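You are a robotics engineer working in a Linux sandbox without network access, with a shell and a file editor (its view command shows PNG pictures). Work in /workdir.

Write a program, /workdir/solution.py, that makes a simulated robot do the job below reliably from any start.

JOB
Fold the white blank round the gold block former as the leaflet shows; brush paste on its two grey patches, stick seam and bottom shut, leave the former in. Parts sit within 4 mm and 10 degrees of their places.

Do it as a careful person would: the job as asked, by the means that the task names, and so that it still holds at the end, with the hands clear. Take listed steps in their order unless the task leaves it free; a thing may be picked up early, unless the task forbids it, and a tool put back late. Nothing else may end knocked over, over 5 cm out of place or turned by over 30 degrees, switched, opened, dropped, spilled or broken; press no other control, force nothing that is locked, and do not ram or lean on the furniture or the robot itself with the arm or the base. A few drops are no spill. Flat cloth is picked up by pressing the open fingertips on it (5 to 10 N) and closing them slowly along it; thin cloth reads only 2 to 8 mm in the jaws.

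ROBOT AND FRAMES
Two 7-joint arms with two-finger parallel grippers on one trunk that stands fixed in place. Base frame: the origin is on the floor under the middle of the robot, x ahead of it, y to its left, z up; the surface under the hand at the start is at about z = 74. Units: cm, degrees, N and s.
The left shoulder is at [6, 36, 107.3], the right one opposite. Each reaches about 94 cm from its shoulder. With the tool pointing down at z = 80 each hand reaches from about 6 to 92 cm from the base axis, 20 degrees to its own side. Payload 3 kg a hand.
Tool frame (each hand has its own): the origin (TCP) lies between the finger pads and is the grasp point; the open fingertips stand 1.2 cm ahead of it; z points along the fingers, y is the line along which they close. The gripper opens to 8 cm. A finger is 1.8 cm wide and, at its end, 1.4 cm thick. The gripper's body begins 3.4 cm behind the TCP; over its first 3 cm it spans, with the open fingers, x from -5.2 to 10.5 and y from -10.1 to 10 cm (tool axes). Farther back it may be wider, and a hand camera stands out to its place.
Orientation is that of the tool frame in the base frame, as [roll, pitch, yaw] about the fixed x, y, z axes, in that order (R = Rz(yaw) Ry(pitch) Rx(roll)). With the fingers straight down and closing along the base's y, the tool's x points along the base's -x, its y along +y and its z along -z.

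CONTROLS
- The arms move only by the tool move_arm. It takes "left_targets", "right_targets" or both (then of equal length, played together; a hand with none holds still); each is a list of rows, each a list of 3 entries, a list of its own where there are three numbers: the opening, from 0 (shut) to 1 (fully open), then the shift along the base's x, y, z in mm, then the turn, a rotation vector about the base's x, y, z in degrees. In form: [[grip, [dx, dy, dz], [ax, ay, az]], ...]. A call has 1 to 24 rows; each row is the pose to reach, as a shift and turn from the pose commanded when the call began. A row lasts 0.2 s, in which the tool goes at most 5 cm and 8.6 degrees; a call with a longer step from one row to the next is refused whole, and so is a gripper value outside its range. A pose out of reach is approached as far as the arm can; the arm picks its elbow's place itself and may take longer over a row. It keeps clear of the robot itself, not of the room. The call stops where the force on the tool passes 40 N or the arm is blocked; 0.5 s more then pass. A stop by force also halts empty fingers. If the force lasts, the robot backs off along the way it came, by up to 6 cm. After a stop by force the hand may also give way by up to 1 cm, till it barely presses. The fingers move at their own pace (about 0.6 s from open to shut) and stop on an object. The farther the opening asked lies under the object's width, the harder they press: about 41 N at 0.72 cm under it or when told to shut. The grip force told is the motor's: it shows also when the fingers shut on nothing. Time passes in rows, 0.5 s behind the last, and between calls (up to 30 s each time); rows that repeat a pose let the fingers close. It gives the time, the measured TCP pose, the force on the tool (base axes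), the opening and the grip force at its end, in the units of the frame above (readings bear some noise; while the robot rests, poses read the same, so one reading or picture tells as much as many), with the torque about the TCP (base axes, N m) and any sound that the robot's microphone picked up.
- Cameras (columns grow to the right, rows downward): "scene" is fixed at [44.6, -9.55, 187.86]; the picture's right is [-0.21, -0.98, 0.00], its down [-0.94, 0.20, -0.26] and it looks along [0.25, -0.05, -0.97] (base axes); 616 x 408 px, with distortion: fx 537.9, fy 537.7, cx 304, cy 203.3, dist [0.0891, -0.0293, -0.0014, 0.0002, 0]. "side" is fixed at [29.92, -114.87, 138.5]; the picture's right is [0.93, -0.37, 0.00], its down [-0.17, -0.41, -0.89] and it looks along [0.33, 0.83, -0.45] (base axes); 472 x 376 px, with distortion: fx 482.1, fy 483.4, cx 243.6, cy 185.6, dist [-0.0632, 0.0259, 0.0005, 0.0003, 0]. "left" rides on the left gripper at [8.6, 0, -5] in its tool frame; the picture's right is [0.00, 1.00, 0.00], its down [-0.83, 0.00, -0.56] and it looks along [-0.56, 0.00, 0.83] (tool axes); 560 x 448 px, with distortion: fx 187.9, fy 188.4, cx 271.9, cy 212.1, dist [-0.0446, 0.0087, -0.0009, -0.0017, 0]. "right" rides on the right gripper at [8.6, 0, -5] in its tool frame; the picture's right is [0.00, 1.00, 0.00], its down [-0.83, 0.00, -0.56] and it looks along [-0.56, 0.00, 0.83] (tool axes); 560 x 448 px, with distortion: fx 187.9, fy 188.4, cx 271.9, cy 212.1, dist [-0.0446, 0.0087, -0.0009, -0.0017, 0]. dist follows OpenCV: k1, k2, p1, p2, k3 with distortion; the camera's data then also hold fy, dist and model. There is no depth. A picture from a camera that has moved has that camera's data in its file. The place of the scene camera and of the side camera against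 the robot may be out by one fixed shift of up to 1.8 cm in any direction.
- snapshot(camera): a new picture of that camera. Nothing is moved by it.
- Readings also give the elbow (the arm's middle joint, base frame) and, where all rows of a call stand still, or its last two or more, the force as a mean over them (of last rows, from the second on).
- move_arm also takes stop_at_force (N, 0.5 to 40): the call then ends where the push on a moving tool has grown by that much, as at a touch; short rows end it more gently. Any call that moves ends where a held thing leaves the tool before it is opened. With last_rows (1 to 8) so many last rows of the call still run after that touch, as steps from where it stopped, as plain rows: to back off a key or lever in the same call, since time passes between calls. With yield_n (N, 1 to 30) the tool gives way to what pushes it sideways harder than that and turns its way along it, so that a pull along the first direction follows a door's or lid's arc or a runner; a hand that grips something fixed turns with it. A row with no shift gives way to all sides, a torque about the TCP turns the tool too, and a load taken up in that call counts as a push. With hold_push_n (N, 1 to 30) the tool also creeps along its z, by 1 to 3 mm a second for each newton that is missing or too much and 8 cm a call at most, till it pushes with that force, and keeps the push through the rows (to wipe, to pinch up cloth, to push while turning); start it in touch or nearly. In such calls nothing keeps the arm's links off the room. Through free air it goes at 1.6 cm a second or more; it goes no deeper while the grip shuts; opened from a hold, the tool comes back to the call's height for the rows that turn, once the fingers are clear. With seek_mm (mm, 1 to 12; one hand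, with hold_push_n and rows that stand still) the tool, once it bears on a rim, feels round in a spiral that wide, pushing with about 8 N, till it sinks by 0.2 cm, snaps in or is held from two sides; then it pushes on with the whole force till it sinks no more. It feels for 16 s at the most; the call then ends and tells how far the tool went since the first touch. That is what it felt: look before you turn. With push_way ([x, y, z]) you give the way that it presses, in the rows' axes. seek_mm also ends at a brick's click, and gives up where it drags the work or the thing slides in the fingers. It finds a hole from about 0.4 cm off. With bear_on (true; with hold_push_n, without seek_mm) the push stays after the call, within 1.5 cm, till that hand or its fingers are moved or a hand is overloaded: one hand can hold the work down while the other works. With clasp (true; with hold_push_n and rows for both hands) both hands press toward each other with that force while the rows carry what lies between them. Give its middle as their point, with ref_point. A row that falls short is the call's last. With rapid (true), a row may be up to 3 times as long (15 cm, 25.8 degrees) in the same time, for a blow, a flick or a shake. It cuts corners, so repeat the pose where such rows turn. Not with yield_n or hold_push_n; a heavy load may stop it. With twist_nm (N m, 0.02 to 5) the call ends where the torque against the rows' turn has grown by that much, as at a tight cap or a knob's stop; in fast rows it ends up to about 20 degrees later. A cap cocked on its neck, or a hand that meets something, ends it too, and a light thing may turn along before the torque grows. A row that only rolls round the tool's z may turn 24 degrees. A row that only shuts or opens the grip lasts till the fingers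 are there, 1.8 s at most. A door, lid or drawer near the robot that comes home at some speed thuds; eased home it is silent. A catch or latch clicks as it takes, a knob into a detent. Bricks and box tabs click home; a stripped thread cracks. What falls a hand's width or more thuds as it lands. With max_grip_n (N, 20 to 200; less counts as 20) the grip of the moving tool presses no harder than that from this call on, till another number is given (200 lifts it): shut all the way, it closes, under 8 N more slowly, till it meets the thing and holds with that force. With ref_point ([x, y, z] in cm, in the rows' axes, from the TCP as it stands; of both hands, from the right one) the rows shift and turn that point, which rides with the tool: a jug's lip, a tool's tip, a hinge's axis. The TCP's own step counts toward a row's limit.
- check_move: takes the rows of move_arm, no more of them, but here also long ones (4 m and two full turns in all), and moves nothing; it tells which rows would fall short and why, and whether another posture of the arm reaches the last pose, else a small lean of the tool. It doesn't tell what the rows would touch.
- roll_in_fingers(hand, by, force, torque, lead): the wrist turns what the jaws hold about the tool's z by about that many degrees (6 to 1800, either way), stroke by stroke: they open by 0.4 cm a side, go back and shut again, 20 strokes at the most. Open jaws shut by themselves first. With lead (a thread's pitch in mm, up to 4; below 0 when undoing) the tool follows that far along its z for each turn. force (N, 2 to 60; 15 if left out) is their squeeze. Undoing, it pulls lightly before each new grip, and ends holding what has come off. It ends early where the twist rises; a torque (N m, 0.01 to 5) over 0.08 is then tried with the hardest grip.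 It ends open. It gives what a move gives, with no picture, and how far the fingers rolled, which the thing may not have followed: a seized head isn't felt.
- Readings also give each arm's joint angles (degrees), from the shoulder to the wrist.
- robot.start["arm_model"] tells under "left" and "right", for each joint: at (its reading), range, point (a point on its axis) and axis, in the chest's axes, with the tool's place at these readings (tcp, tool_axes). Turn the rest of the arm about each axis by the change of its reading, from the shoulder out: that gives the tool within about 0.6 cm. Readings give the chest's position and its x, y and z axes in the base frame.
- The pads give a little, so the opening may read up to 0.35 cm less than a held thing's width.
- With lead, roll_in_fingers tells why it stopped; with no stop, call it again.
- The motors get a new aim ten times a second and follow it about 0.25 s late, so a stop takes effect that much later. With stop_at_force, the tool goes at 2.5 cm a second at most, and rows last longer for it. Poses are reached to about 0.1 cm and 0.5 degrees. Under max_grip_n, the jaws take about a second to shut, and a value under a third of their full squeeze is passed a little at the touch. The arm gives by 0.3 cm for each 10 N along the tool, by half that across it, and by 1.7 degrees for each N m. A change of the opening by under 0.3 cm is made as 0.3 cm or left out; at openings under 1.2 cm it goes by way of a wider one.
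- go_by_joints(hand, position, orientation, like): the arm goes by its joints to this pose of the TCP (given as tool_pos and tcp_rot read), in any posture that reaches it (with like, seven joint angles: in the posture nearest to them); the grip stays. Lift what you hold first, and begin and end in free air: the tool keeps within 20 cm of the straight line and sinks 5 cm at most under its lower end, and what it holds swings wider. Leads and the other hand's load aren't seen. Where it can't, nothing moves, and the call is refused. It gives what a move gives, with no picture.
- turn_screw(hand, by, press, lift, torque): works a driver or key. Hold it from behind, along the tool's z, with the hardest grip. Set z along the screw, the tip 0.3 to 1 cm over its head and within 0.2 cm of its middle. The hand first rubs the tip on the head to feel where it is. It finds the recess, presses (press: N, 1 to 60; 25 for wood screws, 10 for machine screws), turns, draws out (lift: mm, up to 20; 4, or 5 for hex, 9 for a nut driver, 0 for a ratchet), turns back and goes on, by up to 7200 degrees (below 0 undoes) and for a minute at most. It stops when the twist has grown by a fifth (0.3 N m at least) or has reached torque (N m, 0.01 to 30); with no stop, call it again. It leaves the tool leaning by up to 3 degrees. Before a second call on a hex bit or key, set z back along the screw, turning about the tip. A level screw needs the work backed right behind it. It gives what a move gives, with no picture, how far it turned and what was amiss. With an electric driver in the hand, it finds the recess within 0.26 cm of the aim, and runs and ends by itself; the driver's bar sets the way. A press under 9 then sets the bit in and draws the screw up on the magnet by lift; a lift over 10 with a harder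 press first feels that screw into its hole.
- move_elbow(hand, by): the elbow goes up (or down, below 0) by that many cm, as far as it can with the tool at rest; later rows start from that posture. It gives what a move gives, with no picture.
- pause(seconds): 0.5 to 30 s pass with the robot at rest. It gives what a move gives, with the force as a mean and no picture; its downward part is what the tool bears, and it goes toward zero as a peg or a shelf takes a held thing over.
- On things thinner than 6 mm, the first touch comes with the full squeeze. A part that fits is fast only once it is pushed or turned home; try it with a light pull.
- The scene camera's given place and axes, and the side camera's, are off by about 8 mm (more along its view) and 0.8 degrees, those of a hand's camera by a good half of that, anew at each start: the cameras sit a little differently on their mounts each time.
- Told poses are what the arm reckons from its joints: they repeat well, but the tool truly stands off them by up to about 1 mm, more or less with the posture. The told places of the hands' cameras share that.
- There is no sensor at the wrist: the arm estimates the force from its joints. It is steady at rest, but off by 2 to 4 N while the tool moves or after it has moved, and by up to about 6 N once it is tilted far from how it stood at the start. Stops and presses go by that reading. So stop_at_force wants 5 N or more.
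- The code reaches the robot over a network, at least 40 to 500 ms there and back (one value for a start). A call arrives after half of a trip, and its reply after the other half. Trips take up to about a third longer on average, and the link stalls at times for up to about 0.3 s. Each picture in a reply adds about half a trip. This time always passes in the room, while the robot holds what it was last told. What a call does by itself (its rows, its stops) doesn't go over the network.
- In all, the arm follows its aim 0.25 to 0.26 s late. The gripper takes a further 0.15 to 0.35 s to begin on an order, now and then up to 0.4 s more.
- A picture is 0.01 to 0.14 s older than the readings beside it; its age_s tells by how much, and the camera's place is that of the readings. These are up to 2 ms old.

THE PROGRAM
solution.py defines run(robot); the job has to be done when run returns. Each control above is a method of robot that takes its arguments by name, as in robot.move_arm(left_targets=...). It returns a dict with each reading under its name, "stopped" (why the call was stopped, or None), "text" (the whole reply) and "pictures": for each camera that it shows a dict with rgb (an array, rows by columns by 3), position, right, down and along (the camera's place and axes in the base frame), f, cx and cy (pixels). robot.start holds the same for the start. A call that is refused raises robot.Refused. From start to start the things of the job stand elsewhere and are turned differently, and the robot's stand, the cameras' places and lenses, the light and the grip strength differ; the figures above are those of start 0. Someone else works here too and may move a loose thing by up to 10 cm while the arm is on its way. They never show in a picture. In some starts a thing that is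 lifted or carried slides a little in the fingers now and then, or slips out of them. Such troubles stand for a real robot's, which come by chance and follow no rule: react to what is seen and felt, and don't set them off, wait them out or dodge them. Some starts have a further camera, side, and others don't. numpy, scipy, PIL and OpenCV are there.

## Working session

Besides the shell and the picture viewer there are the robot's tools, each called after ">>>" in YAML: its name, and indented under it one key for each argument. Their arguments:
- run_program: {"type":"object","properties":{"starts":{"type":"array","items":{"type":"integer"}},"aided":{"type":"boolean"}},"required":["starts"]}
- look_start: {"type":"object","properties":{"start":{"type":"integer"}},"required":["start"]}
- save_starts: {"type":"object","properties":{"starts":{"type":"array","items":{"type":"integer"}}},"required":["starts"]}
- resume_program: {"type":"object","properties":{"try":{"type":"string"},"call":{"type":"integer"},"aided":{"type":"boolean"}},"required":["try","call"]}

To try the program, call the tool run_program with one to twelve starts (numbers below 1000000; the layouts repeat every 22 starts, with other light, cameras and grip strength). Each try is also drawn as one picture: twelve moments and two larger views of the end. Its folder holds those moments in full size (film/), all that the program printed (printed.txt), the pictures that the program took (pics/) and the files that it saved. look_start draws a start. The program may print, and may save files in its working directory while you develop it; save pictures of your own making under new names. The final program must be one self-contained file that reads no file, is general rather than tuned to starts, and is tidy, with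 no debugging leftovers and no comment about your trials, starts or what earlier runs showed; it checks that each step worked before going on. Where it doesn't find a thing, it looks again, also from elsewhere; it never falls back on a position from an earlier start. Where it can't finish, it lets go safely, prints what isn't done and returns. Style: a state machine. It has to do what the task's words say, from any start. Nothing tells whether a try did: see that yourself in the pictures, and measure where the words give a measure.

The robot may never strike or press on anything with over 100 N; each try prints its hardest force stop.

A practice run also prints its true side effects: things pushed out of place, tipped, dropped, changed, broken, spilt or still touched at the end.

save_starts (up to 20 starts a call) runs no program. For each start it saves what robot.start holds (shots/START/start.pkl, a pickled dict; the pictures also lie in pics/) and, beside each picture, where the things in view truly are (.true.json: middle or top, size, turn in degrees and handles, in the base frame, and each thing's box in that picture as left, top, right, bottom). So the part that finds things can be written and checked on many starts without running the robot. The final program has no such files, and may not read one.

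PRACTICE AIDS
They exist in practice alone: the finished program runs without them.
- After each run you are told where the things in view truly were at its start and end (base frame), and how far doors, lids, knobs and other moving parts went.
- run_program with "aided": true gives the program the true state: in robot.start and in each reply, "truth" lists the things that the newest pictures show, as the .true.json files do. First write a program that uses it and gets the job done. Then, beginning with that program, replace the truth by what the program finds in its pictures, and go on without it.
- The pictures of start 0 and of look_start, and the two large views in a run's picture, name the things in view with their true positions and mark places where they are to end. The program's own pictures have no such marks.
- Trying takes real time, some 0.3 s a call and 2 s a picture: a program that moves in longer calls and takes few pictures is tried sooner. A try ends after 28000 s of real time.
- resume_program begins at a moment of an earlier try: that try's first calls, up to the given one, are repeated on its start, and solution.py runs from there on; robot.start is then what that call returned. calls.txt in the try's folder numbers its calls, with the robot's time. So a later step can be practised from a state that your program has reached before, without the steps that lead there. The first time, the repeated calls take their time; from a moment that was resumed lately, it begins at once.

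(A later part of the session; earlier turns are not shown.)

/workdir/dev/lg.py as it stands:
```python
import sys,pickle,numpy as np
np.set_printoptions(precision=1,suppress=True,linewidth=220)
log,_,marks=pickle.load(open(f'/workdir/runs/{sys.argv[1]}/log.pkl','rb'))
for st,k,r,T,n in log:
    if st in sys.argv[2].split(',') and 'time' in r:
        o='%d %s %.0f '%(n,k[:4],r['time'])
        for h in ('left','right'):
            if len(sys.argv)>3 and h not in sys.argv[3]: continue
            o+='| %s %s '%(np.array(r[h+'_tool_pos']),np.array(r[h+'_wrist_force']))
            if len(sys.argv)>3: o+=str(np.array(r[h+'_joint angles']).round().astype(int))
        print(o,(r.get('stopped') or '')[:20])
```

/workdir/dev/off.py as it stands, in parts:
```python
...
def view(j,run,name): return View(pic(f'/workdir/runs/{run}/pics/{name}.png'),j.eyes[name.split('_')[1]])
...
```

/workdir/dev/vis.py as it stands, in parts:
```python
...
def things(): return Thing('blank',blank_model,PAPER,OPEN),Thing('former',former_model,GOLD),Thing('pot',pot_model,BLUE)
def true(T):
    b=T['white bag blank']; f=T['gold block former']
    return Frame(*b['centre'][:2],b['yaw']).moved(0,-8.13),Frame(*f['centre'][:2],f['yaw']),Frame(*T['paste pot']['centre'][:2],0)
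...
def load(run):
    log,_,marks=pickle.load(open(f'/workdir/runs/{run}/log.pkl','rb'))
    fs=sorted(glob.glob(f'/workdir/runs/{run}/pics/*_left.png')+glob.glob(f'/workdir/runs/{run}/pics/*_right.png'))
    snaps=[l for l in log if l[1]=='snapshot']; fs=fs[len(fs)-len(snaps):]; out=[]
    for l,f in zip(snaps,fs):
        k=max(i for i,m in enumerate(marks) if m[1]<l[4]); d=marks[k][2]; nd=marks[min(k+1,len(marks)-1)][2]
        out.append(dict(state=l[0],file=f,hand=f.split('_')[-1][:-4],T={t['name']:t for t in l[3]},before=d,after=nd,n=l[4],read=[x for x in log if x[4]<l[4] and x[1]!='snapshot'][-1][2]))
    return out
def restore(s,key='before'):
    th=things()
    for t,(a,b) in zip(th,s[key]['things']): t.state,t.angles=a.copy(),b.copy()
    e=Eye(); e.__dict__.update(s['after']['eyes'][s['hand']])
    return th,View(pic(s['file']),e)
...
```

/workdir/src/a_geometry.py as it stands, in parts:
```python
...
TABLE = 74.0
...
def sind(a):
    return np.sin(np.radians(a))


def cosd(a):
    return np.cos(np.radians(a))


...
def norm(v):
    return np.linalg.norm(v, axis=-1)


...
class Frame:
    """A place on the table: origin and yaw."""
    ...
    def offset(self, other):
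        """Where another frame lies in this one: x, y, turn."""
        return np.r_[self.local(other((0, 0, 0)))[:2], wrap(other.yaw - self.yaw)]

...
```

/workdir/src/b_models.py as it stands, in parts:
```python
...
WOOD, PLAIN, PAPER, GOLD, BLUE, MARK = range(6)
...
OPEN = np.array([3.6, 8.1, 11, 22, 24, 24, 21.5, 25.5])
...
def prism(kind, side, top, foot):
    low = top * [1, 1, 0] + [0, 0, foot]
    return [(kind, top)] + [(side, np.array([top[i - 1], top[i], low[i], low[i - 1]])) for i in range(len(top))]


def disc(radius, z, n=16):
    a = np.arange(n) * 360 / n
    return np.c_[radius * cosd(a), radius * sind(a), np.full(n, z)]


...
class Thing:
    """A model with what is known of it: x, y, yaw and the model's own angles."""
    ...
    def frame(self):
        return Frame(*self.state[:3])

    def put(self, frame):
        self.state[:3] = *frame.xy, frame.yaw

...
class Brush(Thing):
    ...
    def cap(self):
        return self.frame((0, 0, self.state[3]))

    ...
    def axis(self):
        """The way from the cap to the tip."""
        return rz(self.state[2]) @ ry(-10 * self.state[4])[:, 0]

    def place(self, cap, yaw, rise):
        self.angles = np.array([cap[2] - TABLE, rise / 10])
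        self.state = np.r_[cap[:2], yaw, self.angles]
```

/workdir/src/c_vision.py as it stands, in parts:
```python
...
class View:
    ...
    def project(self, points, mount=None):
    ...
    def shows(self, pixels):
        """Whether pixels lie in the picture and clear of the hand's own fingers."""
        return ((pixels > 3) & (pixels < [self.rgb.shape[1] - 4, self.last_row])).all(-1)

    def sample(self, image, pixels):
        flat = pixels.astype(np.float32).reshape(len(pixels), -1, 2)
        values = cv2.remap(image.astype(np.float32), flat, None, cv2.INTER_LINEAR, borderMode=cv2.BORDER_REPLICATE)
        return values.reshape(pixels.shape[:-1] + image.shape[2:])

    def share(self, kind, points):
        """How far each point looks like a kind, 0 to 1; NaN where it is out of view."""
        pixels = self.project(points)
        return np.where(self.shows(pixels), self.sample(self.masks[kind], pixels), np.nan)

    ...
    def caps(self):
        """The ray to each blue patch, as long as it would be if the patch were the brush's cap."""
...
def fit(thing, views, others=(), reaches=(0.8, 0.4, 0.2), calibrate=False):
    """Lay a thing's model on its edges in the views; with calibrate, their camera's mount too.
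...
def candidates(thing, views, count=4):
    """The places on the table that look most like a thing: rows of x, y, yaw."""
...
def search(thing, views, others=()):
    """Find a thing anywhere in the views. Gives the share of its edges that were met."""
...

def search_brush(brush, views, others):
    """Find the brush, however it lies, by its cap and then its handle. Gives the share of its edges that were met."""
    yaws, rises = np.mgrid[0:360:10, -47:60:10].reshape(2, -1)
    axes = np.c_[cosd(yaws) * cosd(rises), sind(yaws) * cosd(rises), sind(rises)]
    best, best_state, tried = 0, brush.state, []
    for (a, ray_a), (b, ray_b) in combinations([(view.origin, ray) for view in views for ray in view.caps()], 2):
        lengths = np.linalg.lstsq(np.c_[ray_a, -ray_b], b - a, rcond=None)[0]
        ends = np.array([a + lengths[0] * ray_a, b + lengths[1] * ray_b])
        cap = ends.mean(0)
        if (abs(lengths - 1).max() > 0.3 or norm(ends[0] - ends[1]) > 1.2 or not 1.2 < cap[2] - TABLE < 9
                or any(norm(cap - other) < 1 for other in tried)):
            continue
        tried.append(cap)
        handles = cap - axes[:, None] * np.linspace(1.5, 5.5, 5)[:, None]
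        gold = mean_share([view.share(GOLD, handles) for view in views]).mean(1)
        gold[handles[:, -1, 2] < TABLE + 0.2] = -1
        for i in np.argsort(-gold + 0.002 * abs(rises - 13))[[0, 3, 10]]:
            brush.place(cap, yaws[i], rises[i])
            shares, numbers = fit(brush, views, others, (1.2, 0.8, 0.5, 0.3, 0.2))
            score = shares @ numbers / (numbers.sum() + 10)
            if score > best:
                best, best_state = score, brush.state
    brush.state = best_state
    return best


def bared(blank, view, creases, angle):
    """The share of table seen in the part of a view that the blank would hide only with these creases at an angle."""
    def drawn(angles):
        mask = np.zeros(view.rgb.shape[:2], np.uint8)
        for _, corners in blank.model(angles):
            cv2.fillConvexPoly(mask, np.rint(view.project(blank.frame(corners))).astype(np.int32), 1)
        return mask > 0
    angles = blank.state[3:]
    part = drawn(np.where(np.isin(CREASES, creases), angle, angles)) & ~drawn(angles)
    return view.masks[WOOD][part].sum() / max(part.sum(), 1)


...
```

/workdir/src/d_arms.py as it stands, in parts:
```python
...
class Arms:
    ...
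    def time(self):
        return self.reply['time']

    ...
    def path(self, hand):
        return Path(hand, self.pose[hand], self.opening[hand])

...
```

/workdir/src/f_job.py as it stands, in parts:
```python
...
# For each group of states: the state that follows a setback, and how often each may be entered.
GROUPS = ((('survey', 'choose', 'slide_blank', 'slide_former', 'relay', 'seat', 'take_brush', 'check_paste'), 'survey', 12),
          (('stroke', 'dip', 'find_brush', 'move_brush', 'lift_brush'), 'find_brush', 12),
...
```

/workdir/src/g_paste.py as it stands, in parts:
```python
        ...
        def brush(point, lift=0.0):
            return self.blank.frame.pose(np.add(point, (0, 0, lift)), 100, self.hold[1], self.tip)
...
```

View /workdir/pics/m.png

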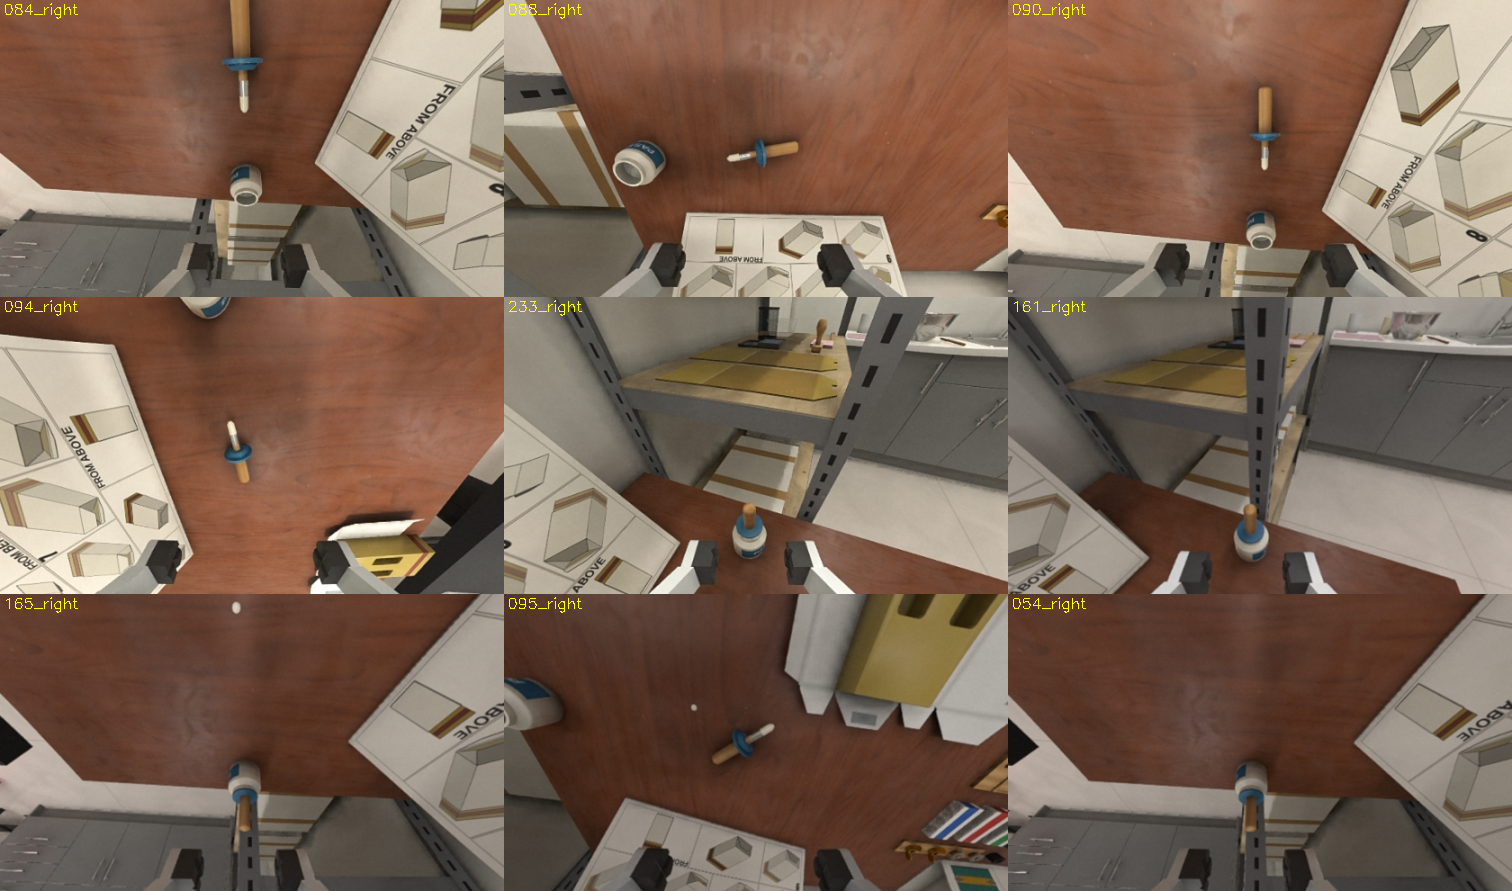

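```bash
cd /workdir; grep -l "find_brush" runs/*/printed.txt | tr '\n' ' '; cat > dev/tb.py <<'E'
exec(open('/workdir/dev/vis.py').read())
def triples(run):
    S=[s for s in load(run) if s['state']=='find_brush']; out=[]; cur=[]; last=None
    for s in S:
        if s['before'] is not last: cur=[]; last=s['before']; continue
        cur.append(s)
        if len(cur)==3: out.append(cur); cur=[]
    return out
RUNS=sys.argv[1:] or ['046_start16','046_start17','047_start46','047_start50']
if __name__=='__main__':
  for run in RUNS:
    for tr in triples(run):
        T=[s['T']['paste pot brush'] for s in tr if 'paste pot brush' in s['T']]
        if len(T)<2 or T[0]['tilt']<40: continue
        vs=[restore(s)[1] for s in tr]; th=restore(tr[0])[0]
        for v in vs: v.eye=vs[0].eye
        b=Brush(); t=time.time(); sc=search_brush(b,vs,list(th[:2]))
        print(run[-2:],tr[0]['file'][-13:-10],len(T),T[0]['centre'],'caps',[len(v.caps()) for v in vs],'%.2f'%sc,b.cap,'%.0f %.0f'%(b.state[2],10*b.state[4]),'err %.2f'%norm(b.cap[:2]-.45*b.axis[:2]-T[0]['centre'][:2]),'%.1fs'%(time.time()-t))
E
python3 dev/tb.py
```

```text
runs/046_start16/printed.txt runs/046_start17/printed.txt runs/047_start46/printed.txt runs/047_start50/printed.txt 16 079 3 [74.1, -21.9, 76.1] caps [2, 1, 1] 0.53 [ 74.49 -21.46  76.05] 229 -11 err 1.03 1.0s
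16 088 3 [74.1, -21.9, 76.1] caps [3, 1, 1] 0.53 [ 74.35 -21.49  76.31] 230 -15 err 0.91 1.0s
16 096 3 [74.1, -21.9, 76.1] caps [1, 0, 0] 0.00 [ 0.  0. 74.] 0 0 err 77.70 0.0s
16 105 3 [74.1, -21.9, 76.1] caps [3, 0, 0] 0.00 [ 0.  0. 74.] 0 0 err 77.70 0.0s
16 127 3 [74.1, -21.9, 76.1] caps [2, 1, 1] 0.46 [ 74.62 -21.51  75.75] 227 -7 err 1.09 1.1s
16 135 3 [74.1, -21.9, 76.1] caps [3, 1, 1] 0.54 [ 74.41 -21.44  76.07] 231 -13 err 0.99 1.1s
16 143 3 [74.1, -21.9, 76.1] caps [1, 0, 0] 0.00 [ 0.  0. 74.] 0 0 err 77.70 0.0s
16 151 3 [74.1, -21.9, 76.1] caps [3, 0, 0] 0.00 [ 0.  0. 74.] 0 0 err 77.70 0.0s
16 172 3 [74.1, -21.9, 76.1] caps [2, 1, 1] 0.56 [ 74.36 -21.45  76.21] 231 -14 err 0.96 1.0s
16 194 3 [72.6, -20.7, 76.1] caps [1, 1, 1] 0.77 [ 72.38 -20.39  76.14] 135 12 err 0.10 1.0s
16 217 3 [42.9, -22.2, 76.1] caps [2, 2, 2] 0.81 [ 43.35 -22.11  76.21] 367 13 err 0.04 1.1s
16 241 3 [43.0, -24.1, 76.1] caps [2, 2, 2] 0.75 [ 43.52 -24.05  76.16] 0 13 err 0.10 1.1s
17 121 3 [63.6, -33.5, 76.1] caps [2, 2, 1] 0.82 [ 63.54 -32.98  76.1 ] 99 14 err 0.09 2.1s
17 143 3 [63.1, -34.5, 76.1] caps [1, 2, 1] 0.83 [ 62.93 -34.02  76.14] 125 13 err 0.15 1.1s
17 165 3 [64.9, -24.1, 76.1] caps [3, 2, 1] 0.84 [ 64.48 -24.02  76.02] 180 14 err 0.08 1.1s
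46 088 3 [78.0, -29.6, 76.1] caps [2, 2, 2] 0.47 [ 78.04 -30.11  76.26] 101 -13 err 0.95 1.0s
46 096 3 [78.0, -29.6, 76.1] caps [2, 2, 1] 0.32 [ 78.28 -29.35  75.17] -52 12 err 0.60 1.1s
46 113 3 [78.0, -29.6, 76.1] caps [4, 0, 0] 0.00 [ 0.  0. 74.] 0 0 err 83.85 0.0s
46 135 3 [78.0, -29.6, 76.1] caps [2, 2, 2] 0.49 [ 78.04 -30.18  76.1 ] 95 -13 err 1.02 1.1s
46 143 3 [78.0, -29.6, 76.1] caps [2, 2, 1] 0.57 [ 78.08 -30.06  76.18] 98 -13 err 0.91 1.1s
46 167 3 [77.0, -32.1, 76.1] caps [2, 2, 2] 0.87 [ 76.5  -32.13  76.19] 180 14 err 0.07 1.1s
46 191 3 [74.7, -32.0, 76.1] caps [2, 2, 2] 0.93 [ 75.16 -32.02  76.01] -1 14 err 0.03 1.1s
46 212 3 [71.7, -32.0, 76.1] caps [2, 2, 2] 0.76 [ 72.19 -32.05  76.15] -1 15 err 0.07 2.1s
50 069 3 [64.1, -12.4, 76.1] caps [2, 1, 1] 0.73 [ 64.44 -12.67  76.11] 314 15 err 0.06 1.1s
50 095 3 [65.0, -16.8, 76.1] caps [3, 1, 1] 0.53 [ 64.72 -16.6   76.04] 315 -13 err 0.79 1.1s
50 103 3 [65.0, -16.8, 76.1] caps [2, 0, 0] 0.00 [ 0.  0. 74.] 0 0 err 67.57 0.0s
50 111 3 [65.0, -16.8, 76.1] caps [1, 0, 0] 0.00 [ 0.  0. 74.] 0 0 err 67.57 0.0s
50 119 3 [65.0, -16.8, 76.1] caps [2, 1, 1] 0.63 [ 64.7  -16.6   76.12] 132 14 err 0.12 1.1s
50 141 3 [65.1, -16.8, 76.1] caps [3, 1, 1] 0.74 [ 64.79 -16.53  76.16] 135 13 err 0.04 1.1s
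```

```bash
cd /workdir; cat > dev/tpot.py <<'E'
exec(open('/workdir/dev/vis.py').read())
def body_model(_=None): return [(PAPER,c) for _,c in prism(PAPER,PAPER,disc(2.85,4.7),0.1)]+prism(PLAIN,PLAIN,disc(2.3,6.6),4.7)
def body2(_=None): return [(PLAIN,disc(2.85,4.7))]+prism(PAPER,PAPER,disc(2.85,4.2),0.1)+prism(PLAIN,PLAIN,disc(2.85,4.7),4.2)+prism(PLAIN,PLAIN,disc(2.3,6.6),4.7)
rows=[]
for run in sorted(os.path.basename(r) for r in glob.glob('/workdir/runs/04[0-9]_*')):
    try: S=load(run)
    except Exception as e: continue
    last=None;n=0
    for s in S:
        first=s['before'] is not last; last=s['before']
        if not(s['state'] in('take_brush','dip','return_brush') or s['state']=='find_brush' and first): continue
        p=s['T'].get('paste pot'); b=s['T'].get('paste pot brush')
        if not p: continue
        try: th,v=restore(s)
        except Exception: continue
        inpot=bool(b) and norm(np.array(b['centre'])-(*p['centre'][:2],80.8))<1.2
        o=[]
        for m in (pot_model,open_pot_model,body_model):
            t=Thing('p',m,PAPER); t.round=True; t.put(th[2].frame); (sh,),(nu,)=fit(t,[v],(),(1.5,.8,.4,.2)); o+=[sh,nu,norm(t.frame.xy-p['centre'][:2])]
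        F=Frame(*p['centre'][:2],0)
        o+=[np.nan_to_num(v.share(BLUE,t.frame(disc(1.6,6.6)))).mean()]
        r,g,bl=v.sample(v.rgb,v.project(t.frame(disc(1.7,6.6)))).T; o+=[np.percentile(np.log((bl+2)/(r+2)),70)]
        rows.append((run,s['file'][-13:-10],s['state'],inpot,b['tilt'] if b else -1,o))
pickle.dump(rows,open('/tmp/rows.pkl','wb'))
E
sed -i '1a import os' dev/tpot.py; python3 dev/tpot.py; cat > /tmp/c.py <<'E'
import pickle,numpy as np
np.set_printoptions(precision=2,suppress=True,linewidth=200)
R=pickle.load(open('/tmp/rows.pkl','rb'))
for name,sel in (('in',lambda r:r[3] and r[4]<3),('askew',lambda r:r[3] and r[4]>=3),('out',lambda r:not r[3])):
    A=np.array([r[5] for r in R if sel(r)]); print(name,len(A)); 
    for q in (0,10,50,90,100): print(q,np.percentile(A,q,axis=0))
for r in R:
    if r[3] and r[5][9]<.4 or r[5][8]>.5 or r[5][6]<.5: print(r[:5],np.array(r[5]))
E
python3 /tmp/c.py | head -50
```

```text
in 68
0 [ 0.6  34.    0.03  0.29 30.    0.    0.    0.    0.04  0.25  0.31]
10 [ 0.75 50.    0.06  0.41 67.4   0.04  0.36 52.    0.38  0.36  0.48]
50 [ 0.93 55.    0.15  0.56 85.    0.14  0.53 70.    0.79  0.47  0.58]
90 [ 1.   58.    0.24  0.67 90.    0.58  0.63 72.    1.01  0.75  0.77]
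100 [ 1.   60.    0.28  0.74 96.    1.73  0.75 80.    1.16  0.81  0.86]
askew 12
0 [ 0.59 29.    0.41  0.34 38.    0.07  0.    0.    0.07  0.25  0.51]
10 [ 0.66 44.3   0.44  0.35 40.2   0.26  0.03  0.8   0.13  0.31  0.51]
50 [ 0.83 52.    0.71  0.49 68.    1.25  0.52 72.    0.93  0.42  0.56]
90 [ 0.93 56.    0.83  0.66 89.8   1.85  0.58 74.    1.04  0.74  0.75]
100 [ 0.96 60.    0.96  0.69 90.    1.99  1.   80.    1.28  0.75  0.76]
out 49
0 [ 0.12 47.    0.06  0.8  46.    0.01  0.17 32.    0.32  0.   -0.44]
10 [ 0.15 49.8   0.15  0.85 60.    0.03  0.24 50.    0.75  0.   -0.12]
50 [ 0.2  55.    0.38  0.93 70.    0.1   0.37 68.    1.37  0.   -0.08]
90 [ 0.31 58.4   0.62  0.99 90.    0.19  0.54 76.    1.66  0.   -0.03]
100 [ 0.4  61.    0.79  1.   90.    0.26  0.59 80.    2.4   0.    0.01]
('040_start1', '052', 'take_brush', np.True_, 0) [ 0.98 50.    0.07  0.7  90.    0.19  0.7  66.    1.16  0.38  0.52]
('040_start1', '055', 'take_brush', np.True_, 0) [ 1.   60.    0.08  0.62 82.    0.15  0.45 60.    0.85  0.36  0.46]
('040_start22', '091', 'take_brush', np.True_, 0) [ 0.89 57.    0.24  0.7  90.    0.13  0.46 50.    0.98  0.36  0.45]
('040_start22', '096', 'take_brush', np.True_, 0) [ 0.9  49.    0.2   0.42 74.    0.09  0.34 50.    0.79  0.43  0.63]
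('040_start22', '113', 'dip', np.False_, 1) [ 0.27 60.    0.16  1.   66.    0.08  0.37 76.    1.53  0.   -0.11]
('040_start22', '130', 'dip', np.False_, 0) [ 0.13 47.    0.26  0.94 82.    0.04  0.39 72.    1.36  0.   -0.05]
('040_start22', '134', 'dip', np.True_, 0) [ 0.98 54.    0.15  0.56 82.    0.06  0.43 74.    0.39  0.75  0.78]
('040_start26', '105', 'take_brush', np.True_, 0) [ 0.91 55.    0.25  0.6  88.    0.08  0.61 72.    0.91  0.45  0.59]
('040_start26', '127', 'dip', np.False_, 0) [ 0.32 60.    0.16  0.96 68.    0.1   0.26 72.    1.4   0.   -0.07]
('040_start26', '144', 'dip', np.False_, 0) [ 0.23 56.    0.06  0.98 66.    0.09  0.31 52.    1.34  0.   -0.08]
('040_start26', '148', 'dip', np.True_, 0) [ 0.84 58.    0.23  0.62 66.    0.09  0.47 70.    0.55  0.62  0.63]
('042_start14', '077', 'take_brush', np.True_, 0) [ 0.93 55.    0.28  0.38 92.    1.64  0.51 72.    1.03  0.39  0.53]
('042_start14', '080', 'take_brush', np.True_, 0) [ 0.96 56.    0.07  0.55 82.    0.    0.42 80.    0.44  0.71  0.69]
('042_start14', '083', 'take_brush', np.True_, 0) [ 0.95 44.    0.08  0.46 94.    0.05  0.36 72.    0.87  0.38  0.53]
('042_start14', '099', 'dip', np.False_, 0) [ 0.2  56.    0.36  0.94 54.    0.02  0.33 60.    1.39  0.   -0.08]
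('042_start14', '116', 'dip', np.False_, 0) [ 0.13 54.    0.32  0.9  60.    0.04  0.33 60.    1.27  0.   -0.05]
('042_start14', '120', 'dip', np.True_, 0) [ 0.92 60.    0.07  0.41 80.    0.19  0.46 54.    0.67  0.52  0.56]
('042_start15', '132', 'take_brush', np.True_, 0) [ 0.9  52.    0.21  0.58 90.    0.44  0.59 54.    0.84  0.36  0.55]
('042_start15', '155', 'dip', np.False_, 0) [ 0.16 61.    0.33  0.99 68.    0.15  0.33 66.    1.27  0.   -0.08]
('042_start15', '172', 'dip', np.False_, 0) [ 0.2  54.    0.45  0.9  80.    0.06  0.24 76.    1.28  0.   -0.11]
('042_start15', '176', 'dip', np.True_, 0) [ 0.97 60.    0.05  0.6  82.    0.05  0.43 58.    0.52  0.75  0.71]
('042_start22', '086', 'take_brush', np.True_, 0) [ 0.87 55.    0.22  0.68 90.    0.11  0.56 72.    0.97  0.4   0.61]
('042_start22', '088', 'take_brush', np.True_, 0) [ 0.95 59.    0.09  0.6  84.    0.04  0.41 70.    0.44  0.72  0.79]
('042_start22', '108', 'dip', np.False_, 0) [ 0.29 56.    0.14  0.96 68.    0.08  0.26 54.    1.33  0.   -0.09]
('042_start22', '126', 'dip', np.False_, 0) [ 0.2  54.    0.2   0.98 66.    0.09  0.31 54.    1.3   0.   -0.08]
('042_start22', '130', 'dip', np.True_, 0) [ 0.93 58.    0.18  0.58 66.    0.06  0.57 60.    0.69  0.65  0.59]
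('045_start14', '078', 'take_brush', np.True_, 0) [ 0.91 55.    0.13  0.43 70.    1.73  0.53 72.    0.86  0.38  0.5 ]
('045_start14', '080', 'take_brush', np.True_, 0) [ 0.95 56.    0.07  0.43 82.    0.14  0.28 78.    0.59  0.62  0.58]
('045_start14', '084', 'take_brush', np.True_, 0) [ 1.   44.    0.1   0.49 94.    0.04  0.16 56.    0.69  0.5   0.57]
('045_start14', '100', 'dip', np.False_, 0) [ 0.25 56.    0.16  0.95 64.    0.02  0.28 80.    1.3   0.   -0.06]
('045_start14', '117', 'dip', np.False_, 0) [ 0.22 60.    0.19  0.96 54.    0.07  0.29 80.    1.33  0.   -0.07]
('045_start14', '121', 'dip', np.True_, 0) [ 0.95 58.    0.04  0.46 82.    0.29  0.37 70.    0.41  0.75  0.73]
```

```bash
cd /workdir; python3 - <<'E'
s=open('src/c_vision.py').read()
a=s.index("def search_brush"); b=s.index("def bared")
s=s[:a]+'''def standing_out(view, lines):
    """How much the colour on each line of points differs from that on both sides of it."""
    aside = np.cross(lines[:, -1:] - lines[:, :1], lines - view.origin)
    aside *= 1.6 / norm(aside)[..., None]
    left, middle, right = (view.sample(view.rgb, view.project(lines + s * aside)) for s in (-1, 0, 1))
    return (np.minimum(norm(middle - left), norm(middle - right)) * view.shows(view.project(lines))).mean(1)


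def search_brush(brush, views, others):
    """Find the brush, however it lies, by its cap and then its handle. Gives the share of its edges that were met."""
    yaws, rises = np.mgrid[0:360:6, -47:60:10].reshape(2, -1)
    axes = np.c_[cosd(yaws) * cosd(rises), sind(yaws) * cosd(rises), sind(rises)]
    best, best_state, tried = 0, brush.state, []
    for (a, ray_a), (b, ray_b) in combinations([(view.origin, ray) for view in views for ray in view.caps()], 2):
        lengths = np.linalg.lstsq(np.c_[ray_a, -ray_b], b - a, rcond=None)[0]
        ends = np.array([a + lengths[0] * ray_a, b + lengths[1] * ray_b])
        cap = ends.mean(0)
        if (abs(lengths - 1).max() > 0.3 or norm(ends[0] - ends[1]) > 1.2 or not 1.2 < cap[2] - TABLE < 9
                or any(norm(cap - other) < 1 for other in tried)):
            continue
        tried.append(cap)
        lines = cap + axes[:, None] * np.r_[-5.5:-1.9:0.5, 2:4.1:0.5][:, None]
        contrast = sum(standing_out(view, lines) for view in views) * (lines[..., 2].min(1) > TABLE)
        i = np.argmax(contrast)
        for yaw, rise in ((yaws[i], rises[i]), (yaws[i] + 180, -rises[i])):
            brush.place(cap, yaw, rise)
            fit(brush, views, others, (1.2, 0.8, 0.5))
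            brush.angles = brush.state[3:]
            shares, numbers = fit(brush, views, others, (0.5, 0.3, 0.2))
            score = shares @ numbers / (numbers.sum() + 10)
            if score > best:
                best, best_state = score, brush.state
    brush.state = best_state
    return best


'''+s[b:]
open('src/c_vision.py','w').write(s)
E
python3 dev/tb.py | grep -v " 0.00 "
cat > dev/ts.py <<'E'
exec(open('/workdir/dev/vis.py').read())
for run in sys.argv[1:]:
    S=load(run); groups={}
    for s in S:
        if s['state']=='survey': groups.setdefault(id(s['before']),[]).append(s)
    for g in list(groups.values())[1:4]:
        T={}
        for s in g: T.update(s['T'])
        B,F,P=true(T); vs=[restore(s)[1] for s in g]; b,f,p=things()
        o=[]
        for t,oth,tr in ((f,[],F),(b,[f],B),(p,[],P)):
            o+=['%.2f'%search(t,vs[2:4],oth),tr.offset(t.frame)]
        b.put(B); b.state[3:]=OPEN
        print(run,len(g),*o,'at truth',[fit(b,[v],[f])[0][0].round(2) for v in vs[2:]],[np.round(c) for c in candidates(b,vs[2:4])][:2],B.xy,B.yaw)
E
python3 dev/ts.py 046_start16 046_start17
```

```text
16 079 3 [74.1, -21.9, 76.1] caps [2, 1, 1] 0.68 [ 74.55 -21.43  76.01] 413 14 err 0.22 0.8s
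16 088 3 [74.1, -21.9, 76.1] caps [3, 1, 1] 0.72 [ 74.45 -21.43  76.05] 53 14 err 0.15 0.8s
16 127 3 [74.1, -21.9, 76.1] caps [2, 1, 1] 0.63 [ 74.52 -21.4   76.05] 413 15 err 0.23 0.9s
16 135 3 [74.1, -21.9, 76.1] caps [3, 1, 1] 0.70 [ 74.47 -21.42  75.98] 412 14 err 0.17 1.0s
16 172 3 [74.1, -21.9, 76.1] caps [2, 1, 1] 0.69 [ 74.52 -21.42  76.  ] 413 14 err 0.20 0.9s
16 194 3 [72.6, -20.7, 76.1] caps [1, 1, 1] 0.77 [ 72.38 -20.39  76.14] 495 12 err 0.10 0.9s
16 217 3 [42.9, -22.2, 76.1] caps [2, 2, 2] 0.77 [ 43.37 -22.11  76.28] 367 14 err 0.06 0.9s
16 241 3 [43.0, -24.1, 76.1] caps [2, 2, 2] 0.77 [ 43.52 -24.05  76.17] 360 14 err 0.10 0.9s
17 121 3 [63.6, -33.5, 76.1] caps [2, 2, 1] 0.82 [ 63.54 -32.98  76.1 ] 459 14 err 0.09 1.8s
17 143 3 [63.1, -34.5, 76.1] caps [1, 2, 1] 0.83 [ 62.93 -34.02  76.14] 485 13 err 0.15 0.9s
17 165 3 [64.9, -24.1, 76.1] caps [3, 2, 1] 0.85 [ 64.48 -24.02  76.02] 180 14 err 0.08 0.9s
46 088 3 [78.0, -29.6, 76.1] caps [2, 2, 2] 0.87 [ 78.09 -30.1   76.07] 277 15 err 0.08 0.9s
46 096 3 [78.0, -29.6, 76.1] caps [2, 2, 1] 0.87 [ 78.11 -30.14  76.19] 278 14 err 0.12 0.9s
46 135 3 [78.0, -29.6, 76.1] caps [2, 2, 2] 0.88 [ 78.07 -30.15  76.03] 277 14 err 0.12 0.9s
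46 143 3 [78.0, -29.6, 76.1] caps [2, 2, 1] 0.87 [ 78.08 -30.07  76.1 ] 278 14 err 0.04 0.9s
46 167 3 [77.0, -32.1, 76.1] caps [2, 2, 2] 0.88 [ 76.5  -32.13  76.19] 180 14 err 0.07 0.9s
46 191 3 [74.7, -32.0, 76.1] caps [2, 2, 2] 0.93 [ 75.16 -32.02  76.01] 359 14 err 0.03 0.8s
46 212 3 [71.7, -32.0, 76.1] caps [2, 2, 2] 0.76 [ 72.19 -32.05  76.15] 359 15 err 0.07 1.7s
50 069 3 [64.1, -12.4, 76.1] caps [2, 1, 1] 0.73 [ 64.44 -12.67  76.11] 314 15 err 0.06 0.9s
50 095 3 [65.0, -16.8, 76.1] caps [3, 1, 1] 0.84 [ 64.7  -16.56  76.08] 495 14 err 0.07 0.9s
50 119 3 [65.0, -16.8, 76.1] caps [2, 1, 1] 0.81 [ 64.68 -16.55  76.17] 495 14 err 0.06 0.9s
50 141 3 [65.1, -16.8, 76.1] caps [3, 1, 1] 0.82 [ 64.8  -16.54  76.11] 495 14 err 0.05 0.9s
046_start16 4 0.96 [-0.01  0.05  0.36] 0.52 [-10.25 -43.47  92.89] 0.70 [ 0.27 -0.65  7.09] at truth [np.float64(1.0), np.float64(0.99)] [array([ 94., -25.,   6.]), array([ 98.,  17., 186.])] [55.83  1.9 ] 90.0
046_start16 4 0.94 [ 0.06 -0.02 -0.33] 0.55 [ -3.96 -44.16   0.9 ] 0.82 [  0.59  -0.37 -18.98] at truth [np.float64(1.0), np.float64(1.0)] [array([99.,  1., 96.]), array([50.,  8.,  0.])] [55.83  1.9 ] 90.0
046_start16 7 0.98 [-0.    0.04  0.43] 0.64 [ 46.18 -37.1  -89.8 ] 0.83 [ 0.22 -0.58  0.81] at truth [np.float64(1.0), np.float64(1.0), np.float64(0.0), np.float64(1.0), np.float64(0.0)] [array([90., 47.,  0.]), array([52.,  8., 12.])] [55.83  1.9 ] 90.0
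046_start17 7 0.97 [ 0.24 -0.2  -0.07] 0.77 [ 53.18 -54.77   0.79] 0.90 [ 0.31 -0.24 -0.18] at truth [np.float64(0.76), np.float64(1.0), np.float64(0.0), np.float64(0.5), np.float64(0.0)] [array([109., -22.,  90.]), array([110.,  52.,  90.])] [56.13 -0.8 ] 90.0Traceback (most recent call last):
  File "/workdir/dev/ts.py", line 9, in <module>
    B,F,P=true(T); vs=[restore(s)[1] for s in g]; b,f,p=things()
          ~~~~^^^
  File "<string>", line 9, in true
KeyError: 'paste pot'
```

```bash
cd /workdir; python3 dev/lg.py 047_start46 fold_tucks,review,retreat,finish left | awk '$1>252' | cut -c1-110 | awk 'NR<=12 || NR>20'; python3 - <<'E'
import pickle
log,am,_=pickle.load(open('/workdir/runs/047_start46/log.pkl','rb'))
print([j['range'] for j in am['left']['joints']] if 'joints' in am['left'] else am['left'])
E
```

```text
253 move 499 | [38.5  2.7 81.7] [-1.7  0.5  1.1] [ 52  16  -9 145 124  34  12] 
254 move 500 | [38.5  2.6 81.7] [-1.8  0.8  1.6] [ 52  16  -9 145 124  34  12] 
255 move 504 | [38.6  2.5 80.4] [-2.4  1.8 16.4] [ 52  18 -10 144 127  36   8] 
256 paus 510 | [38.6  2.5 80.4] [-2.6  1.8 16.6] [ 52  18 -10 144 127  36   8] 
257 move 514 | [45.8 12.5 86.2] [-1.7  1.8  1.3] [ 39  10 -17 145  87  44  37] 
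259 move 517 | [62.7  2.4 77. ] [-0.9  1.2  2.3] [ 26  62 -12  73  59  86  38] 
260 move 518 | [62.7  2.4 77. ] [-0.8  1.3  2.1] [ 26  61 -12  74  59  85  38] 
261 move 522 | [60.  -0.  77.1] [ 5.4  0.  -0.1] [ 30  58 -13  80  61  82  36] 
262 paus 528 | [60.  -0.  77.1] [ 5.3 -0.1  0.3] [ 30  58 -13  80  61  82  36] 
263 move 534 | [59.5 10.8 84.1] [-0.8 -0.1  2.5] [ 46  34 -21 107   8  55 -26] 
264 move 536 | [57.9  9.8 78. ] [-1.8  0.6  3.2] [ 36  34  -9 119  10  28 -70] 
280 move 574 | [32.7 -1.  88. ] [-2.   0.   1.2] [ 70   5 -16 146   3  29  52] 
296 move 611 | [ 32.  46. 106.] [-1.2  0.   1. ] [ 33 -72 -44 160 -42  87  19] 
297 move 612 | [ 32.  46. 106.] [-2.1  0.   0.7] [ 33 -72 -44 160 -42  87  19] 
298 go_b 614 | [ 32.  46. 106.] [-2.3  0.   0.9] [ 33 -72 -44 160 -42  87  19] 
299 move 618 | [49.2 20.4 92.2] [-2.3  1.9  1.7] [100 -29 -93 148  33  30  66] 
301 move 622 | [36.4  2.6 81.7] [-2.1  0.1  0.7] [ 164  -30 -124  142  142   15  -22] 
302 move 624 | [36.4  2.6 81.7] [-2.6  0.5  0.4] [ 164  -30 -124  141  141   14  -22] 
303 move 628 | [36.5  2.6 80.4] [-5.   1.3 20.6] [ 164  -34 -126  140  147   15  -32] 
304 paus 634 | [36.4  2.6 80.4] [-5.3  1.6 20.8] [ 164  -34 -126  140  147   15  -32] 
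305 move 638 | [43.4 12.9 86.2] [-2.1  1.3  0.7] [126 -66 -98 133 124 -25 -28] 
307 move 639 | [49.2 12.1 85.7] [-1.7  1.8  1.4] [ 137  -66 -111  110  156  -33  -69] 
308 move 640 | [49.1 13.6 87.2] [-1.4  0.7  0.9] [ 135  -62 -112  112  164  -32  -76] 
309 move 641 | [49.  14.4 88.1] [-2.   0.7  0.7] [ 134  -61 -111  113  164  -33  -76] 
310 move 643 | [49.  14.4 88.1] [-1.9  0.7  0.7] [ 134  -61 -111  113  164  -33  -76] 
311 move 644 | [48.9 14.4 88.9] [-1.7  1.1 -0.1] [ 133  -60 -110  114  164  -33  -75] 
312 move 648 | [48.9 14.4 88.9] [-0.8  1.6  0.7] [ 133  -60 -110  114  164  -33  -75] 
{'at': [25.44, 2.96, 3.89, 124.45, -0.28, 52.64, 29.54], 'range': [[-164.0, 164.0], [-99.0, 99.0], [-164.0, 164.0], [6.0, 174.0], [-164.0, 164.0], [-33.0, 179.0], [-209.0, 119.0]], 'point': [[6.0, 36.0, 0.0], [6.0, 36.0, 0.0], [7.47, 35.3, 31.56], [14.65, 31.26, 31.13], [45.59, 13.82, 14.36], [45.59, 13.82, 14.36], [53.25, 9.5, 3.66]], 'axis': [[0.0, 0.0, -1.0], [0.4296, 0.903, 0.0], [-0.0466, 0.0221, -0.9987], [0.4897, 0.8719, -0.0035], [-0.6916, 0.3909, 0.6074], [0.4923, 0.8704, 0.0004], [0.0005, -0.0007, 1.0]], 'slides': [False, False, False, False, False, False, False], 'tcp': [53.24, 9.5, -6.34], 'tool_axes': [[-1.0, -0.0008, 0.0005], [-0.0008, 1.0, 0.0007], [-0.0005, 0.0007, -1.0]]}
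```

```bash
cd /workdir; for s in 44 45 46 47 48 49 51; do python3 dev/lg.py 047_start$s check_paste left | tail -2 | cut -c1-110; done; python3 dev/lg.py 047_start46 review left | head -4
```

```text
108 go_b 212 | [ 31.9  45.9 106. ] [-0.8  0.5  0.5] [  7 -57 -26 163 -22  72  -1] 
109 move 216 | [50.  17.5 92.1] [-0.2  0.8 -1.2] [ 25   3 -13 143  70  47  48] 
66 go_b 133 | [ 32.  46. 106.] [1.  0.9 0.1] [  7 -56 -25 162 -22  73  -1] 
67 move 137 | [45.1 21.6 92.1] [0.1 1.2 1.2] [ 24  -5 -17 152  66  48  44] 
232 go_b 435 | [ 32.   45.9 106. ] [-1.8 -0.1  2. ] [ 12 -59 -30 162 -26  74   3] 
233 move 438 | [49.9 20.4 92.2] [-2.9  0.9  0.7] [ 32   2 -24 144  68  49  46] 
100 go_b 190 | [ 31.9  45.9 106. ] [ 0.5 -0.9 -0.4] [  9 -58 -27 163 -24  73   1] 
101 move 194 | [51.8 20.4 92.1] [ 0.  -0.8  1.1] [ 26   6 -18 140  66  53  46] 
109 go_b 223 | [ 31.9  45.9 106. ] [ 0.6  0.7 -0.4] [ 21 -64 -36 162 -33  79  10] 
110 move 227 | [51.6 20.3 92.2] [-0.1  0.8  0.7] [ 48   7 -40 140  68  54  46] 
107 go_b 196 | [ 32.   45.9 106. ] [-0.6  0.9  0.1] [  5 -56 -23 163 -20  72  -3] 
108 move 200 | [50.4 20.5 92.1] [-0.6  0.2  0.1] [ 20   4 -12 143  66  51  46] 
84 go_b 179 | [ 32.  46. 106.] [ 0.2  0.7 -0.3] [  7 -56 -25 163 -22  72  -1] 
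85 move 183 | [50.  26.6 92.2] [ 0.9 -1.6 -2.4] [ 19   3 -20 143  61  55  43] 
282 move 580 | [ 32.   45.9 106. ] [-2.6  0.2  1.5] [ 27 -67 -40 161 -37  82  14] 
283 move 581 | [ 32.   45.9 106. ] [-2.5  0.1  2. ] [ 27 -67 -41 161 -37  82  14] 
284 go_b 584 | [ 32.   45.9 106. ] [-2.1  0.7  2. ] [ 27 -67 -41 161 -37  82  14] 
285 move 588 | [50.2 20.6 92.3] [-0.9  0.3  1.8] [ 69   6 -62 142  70  55  44] 
```

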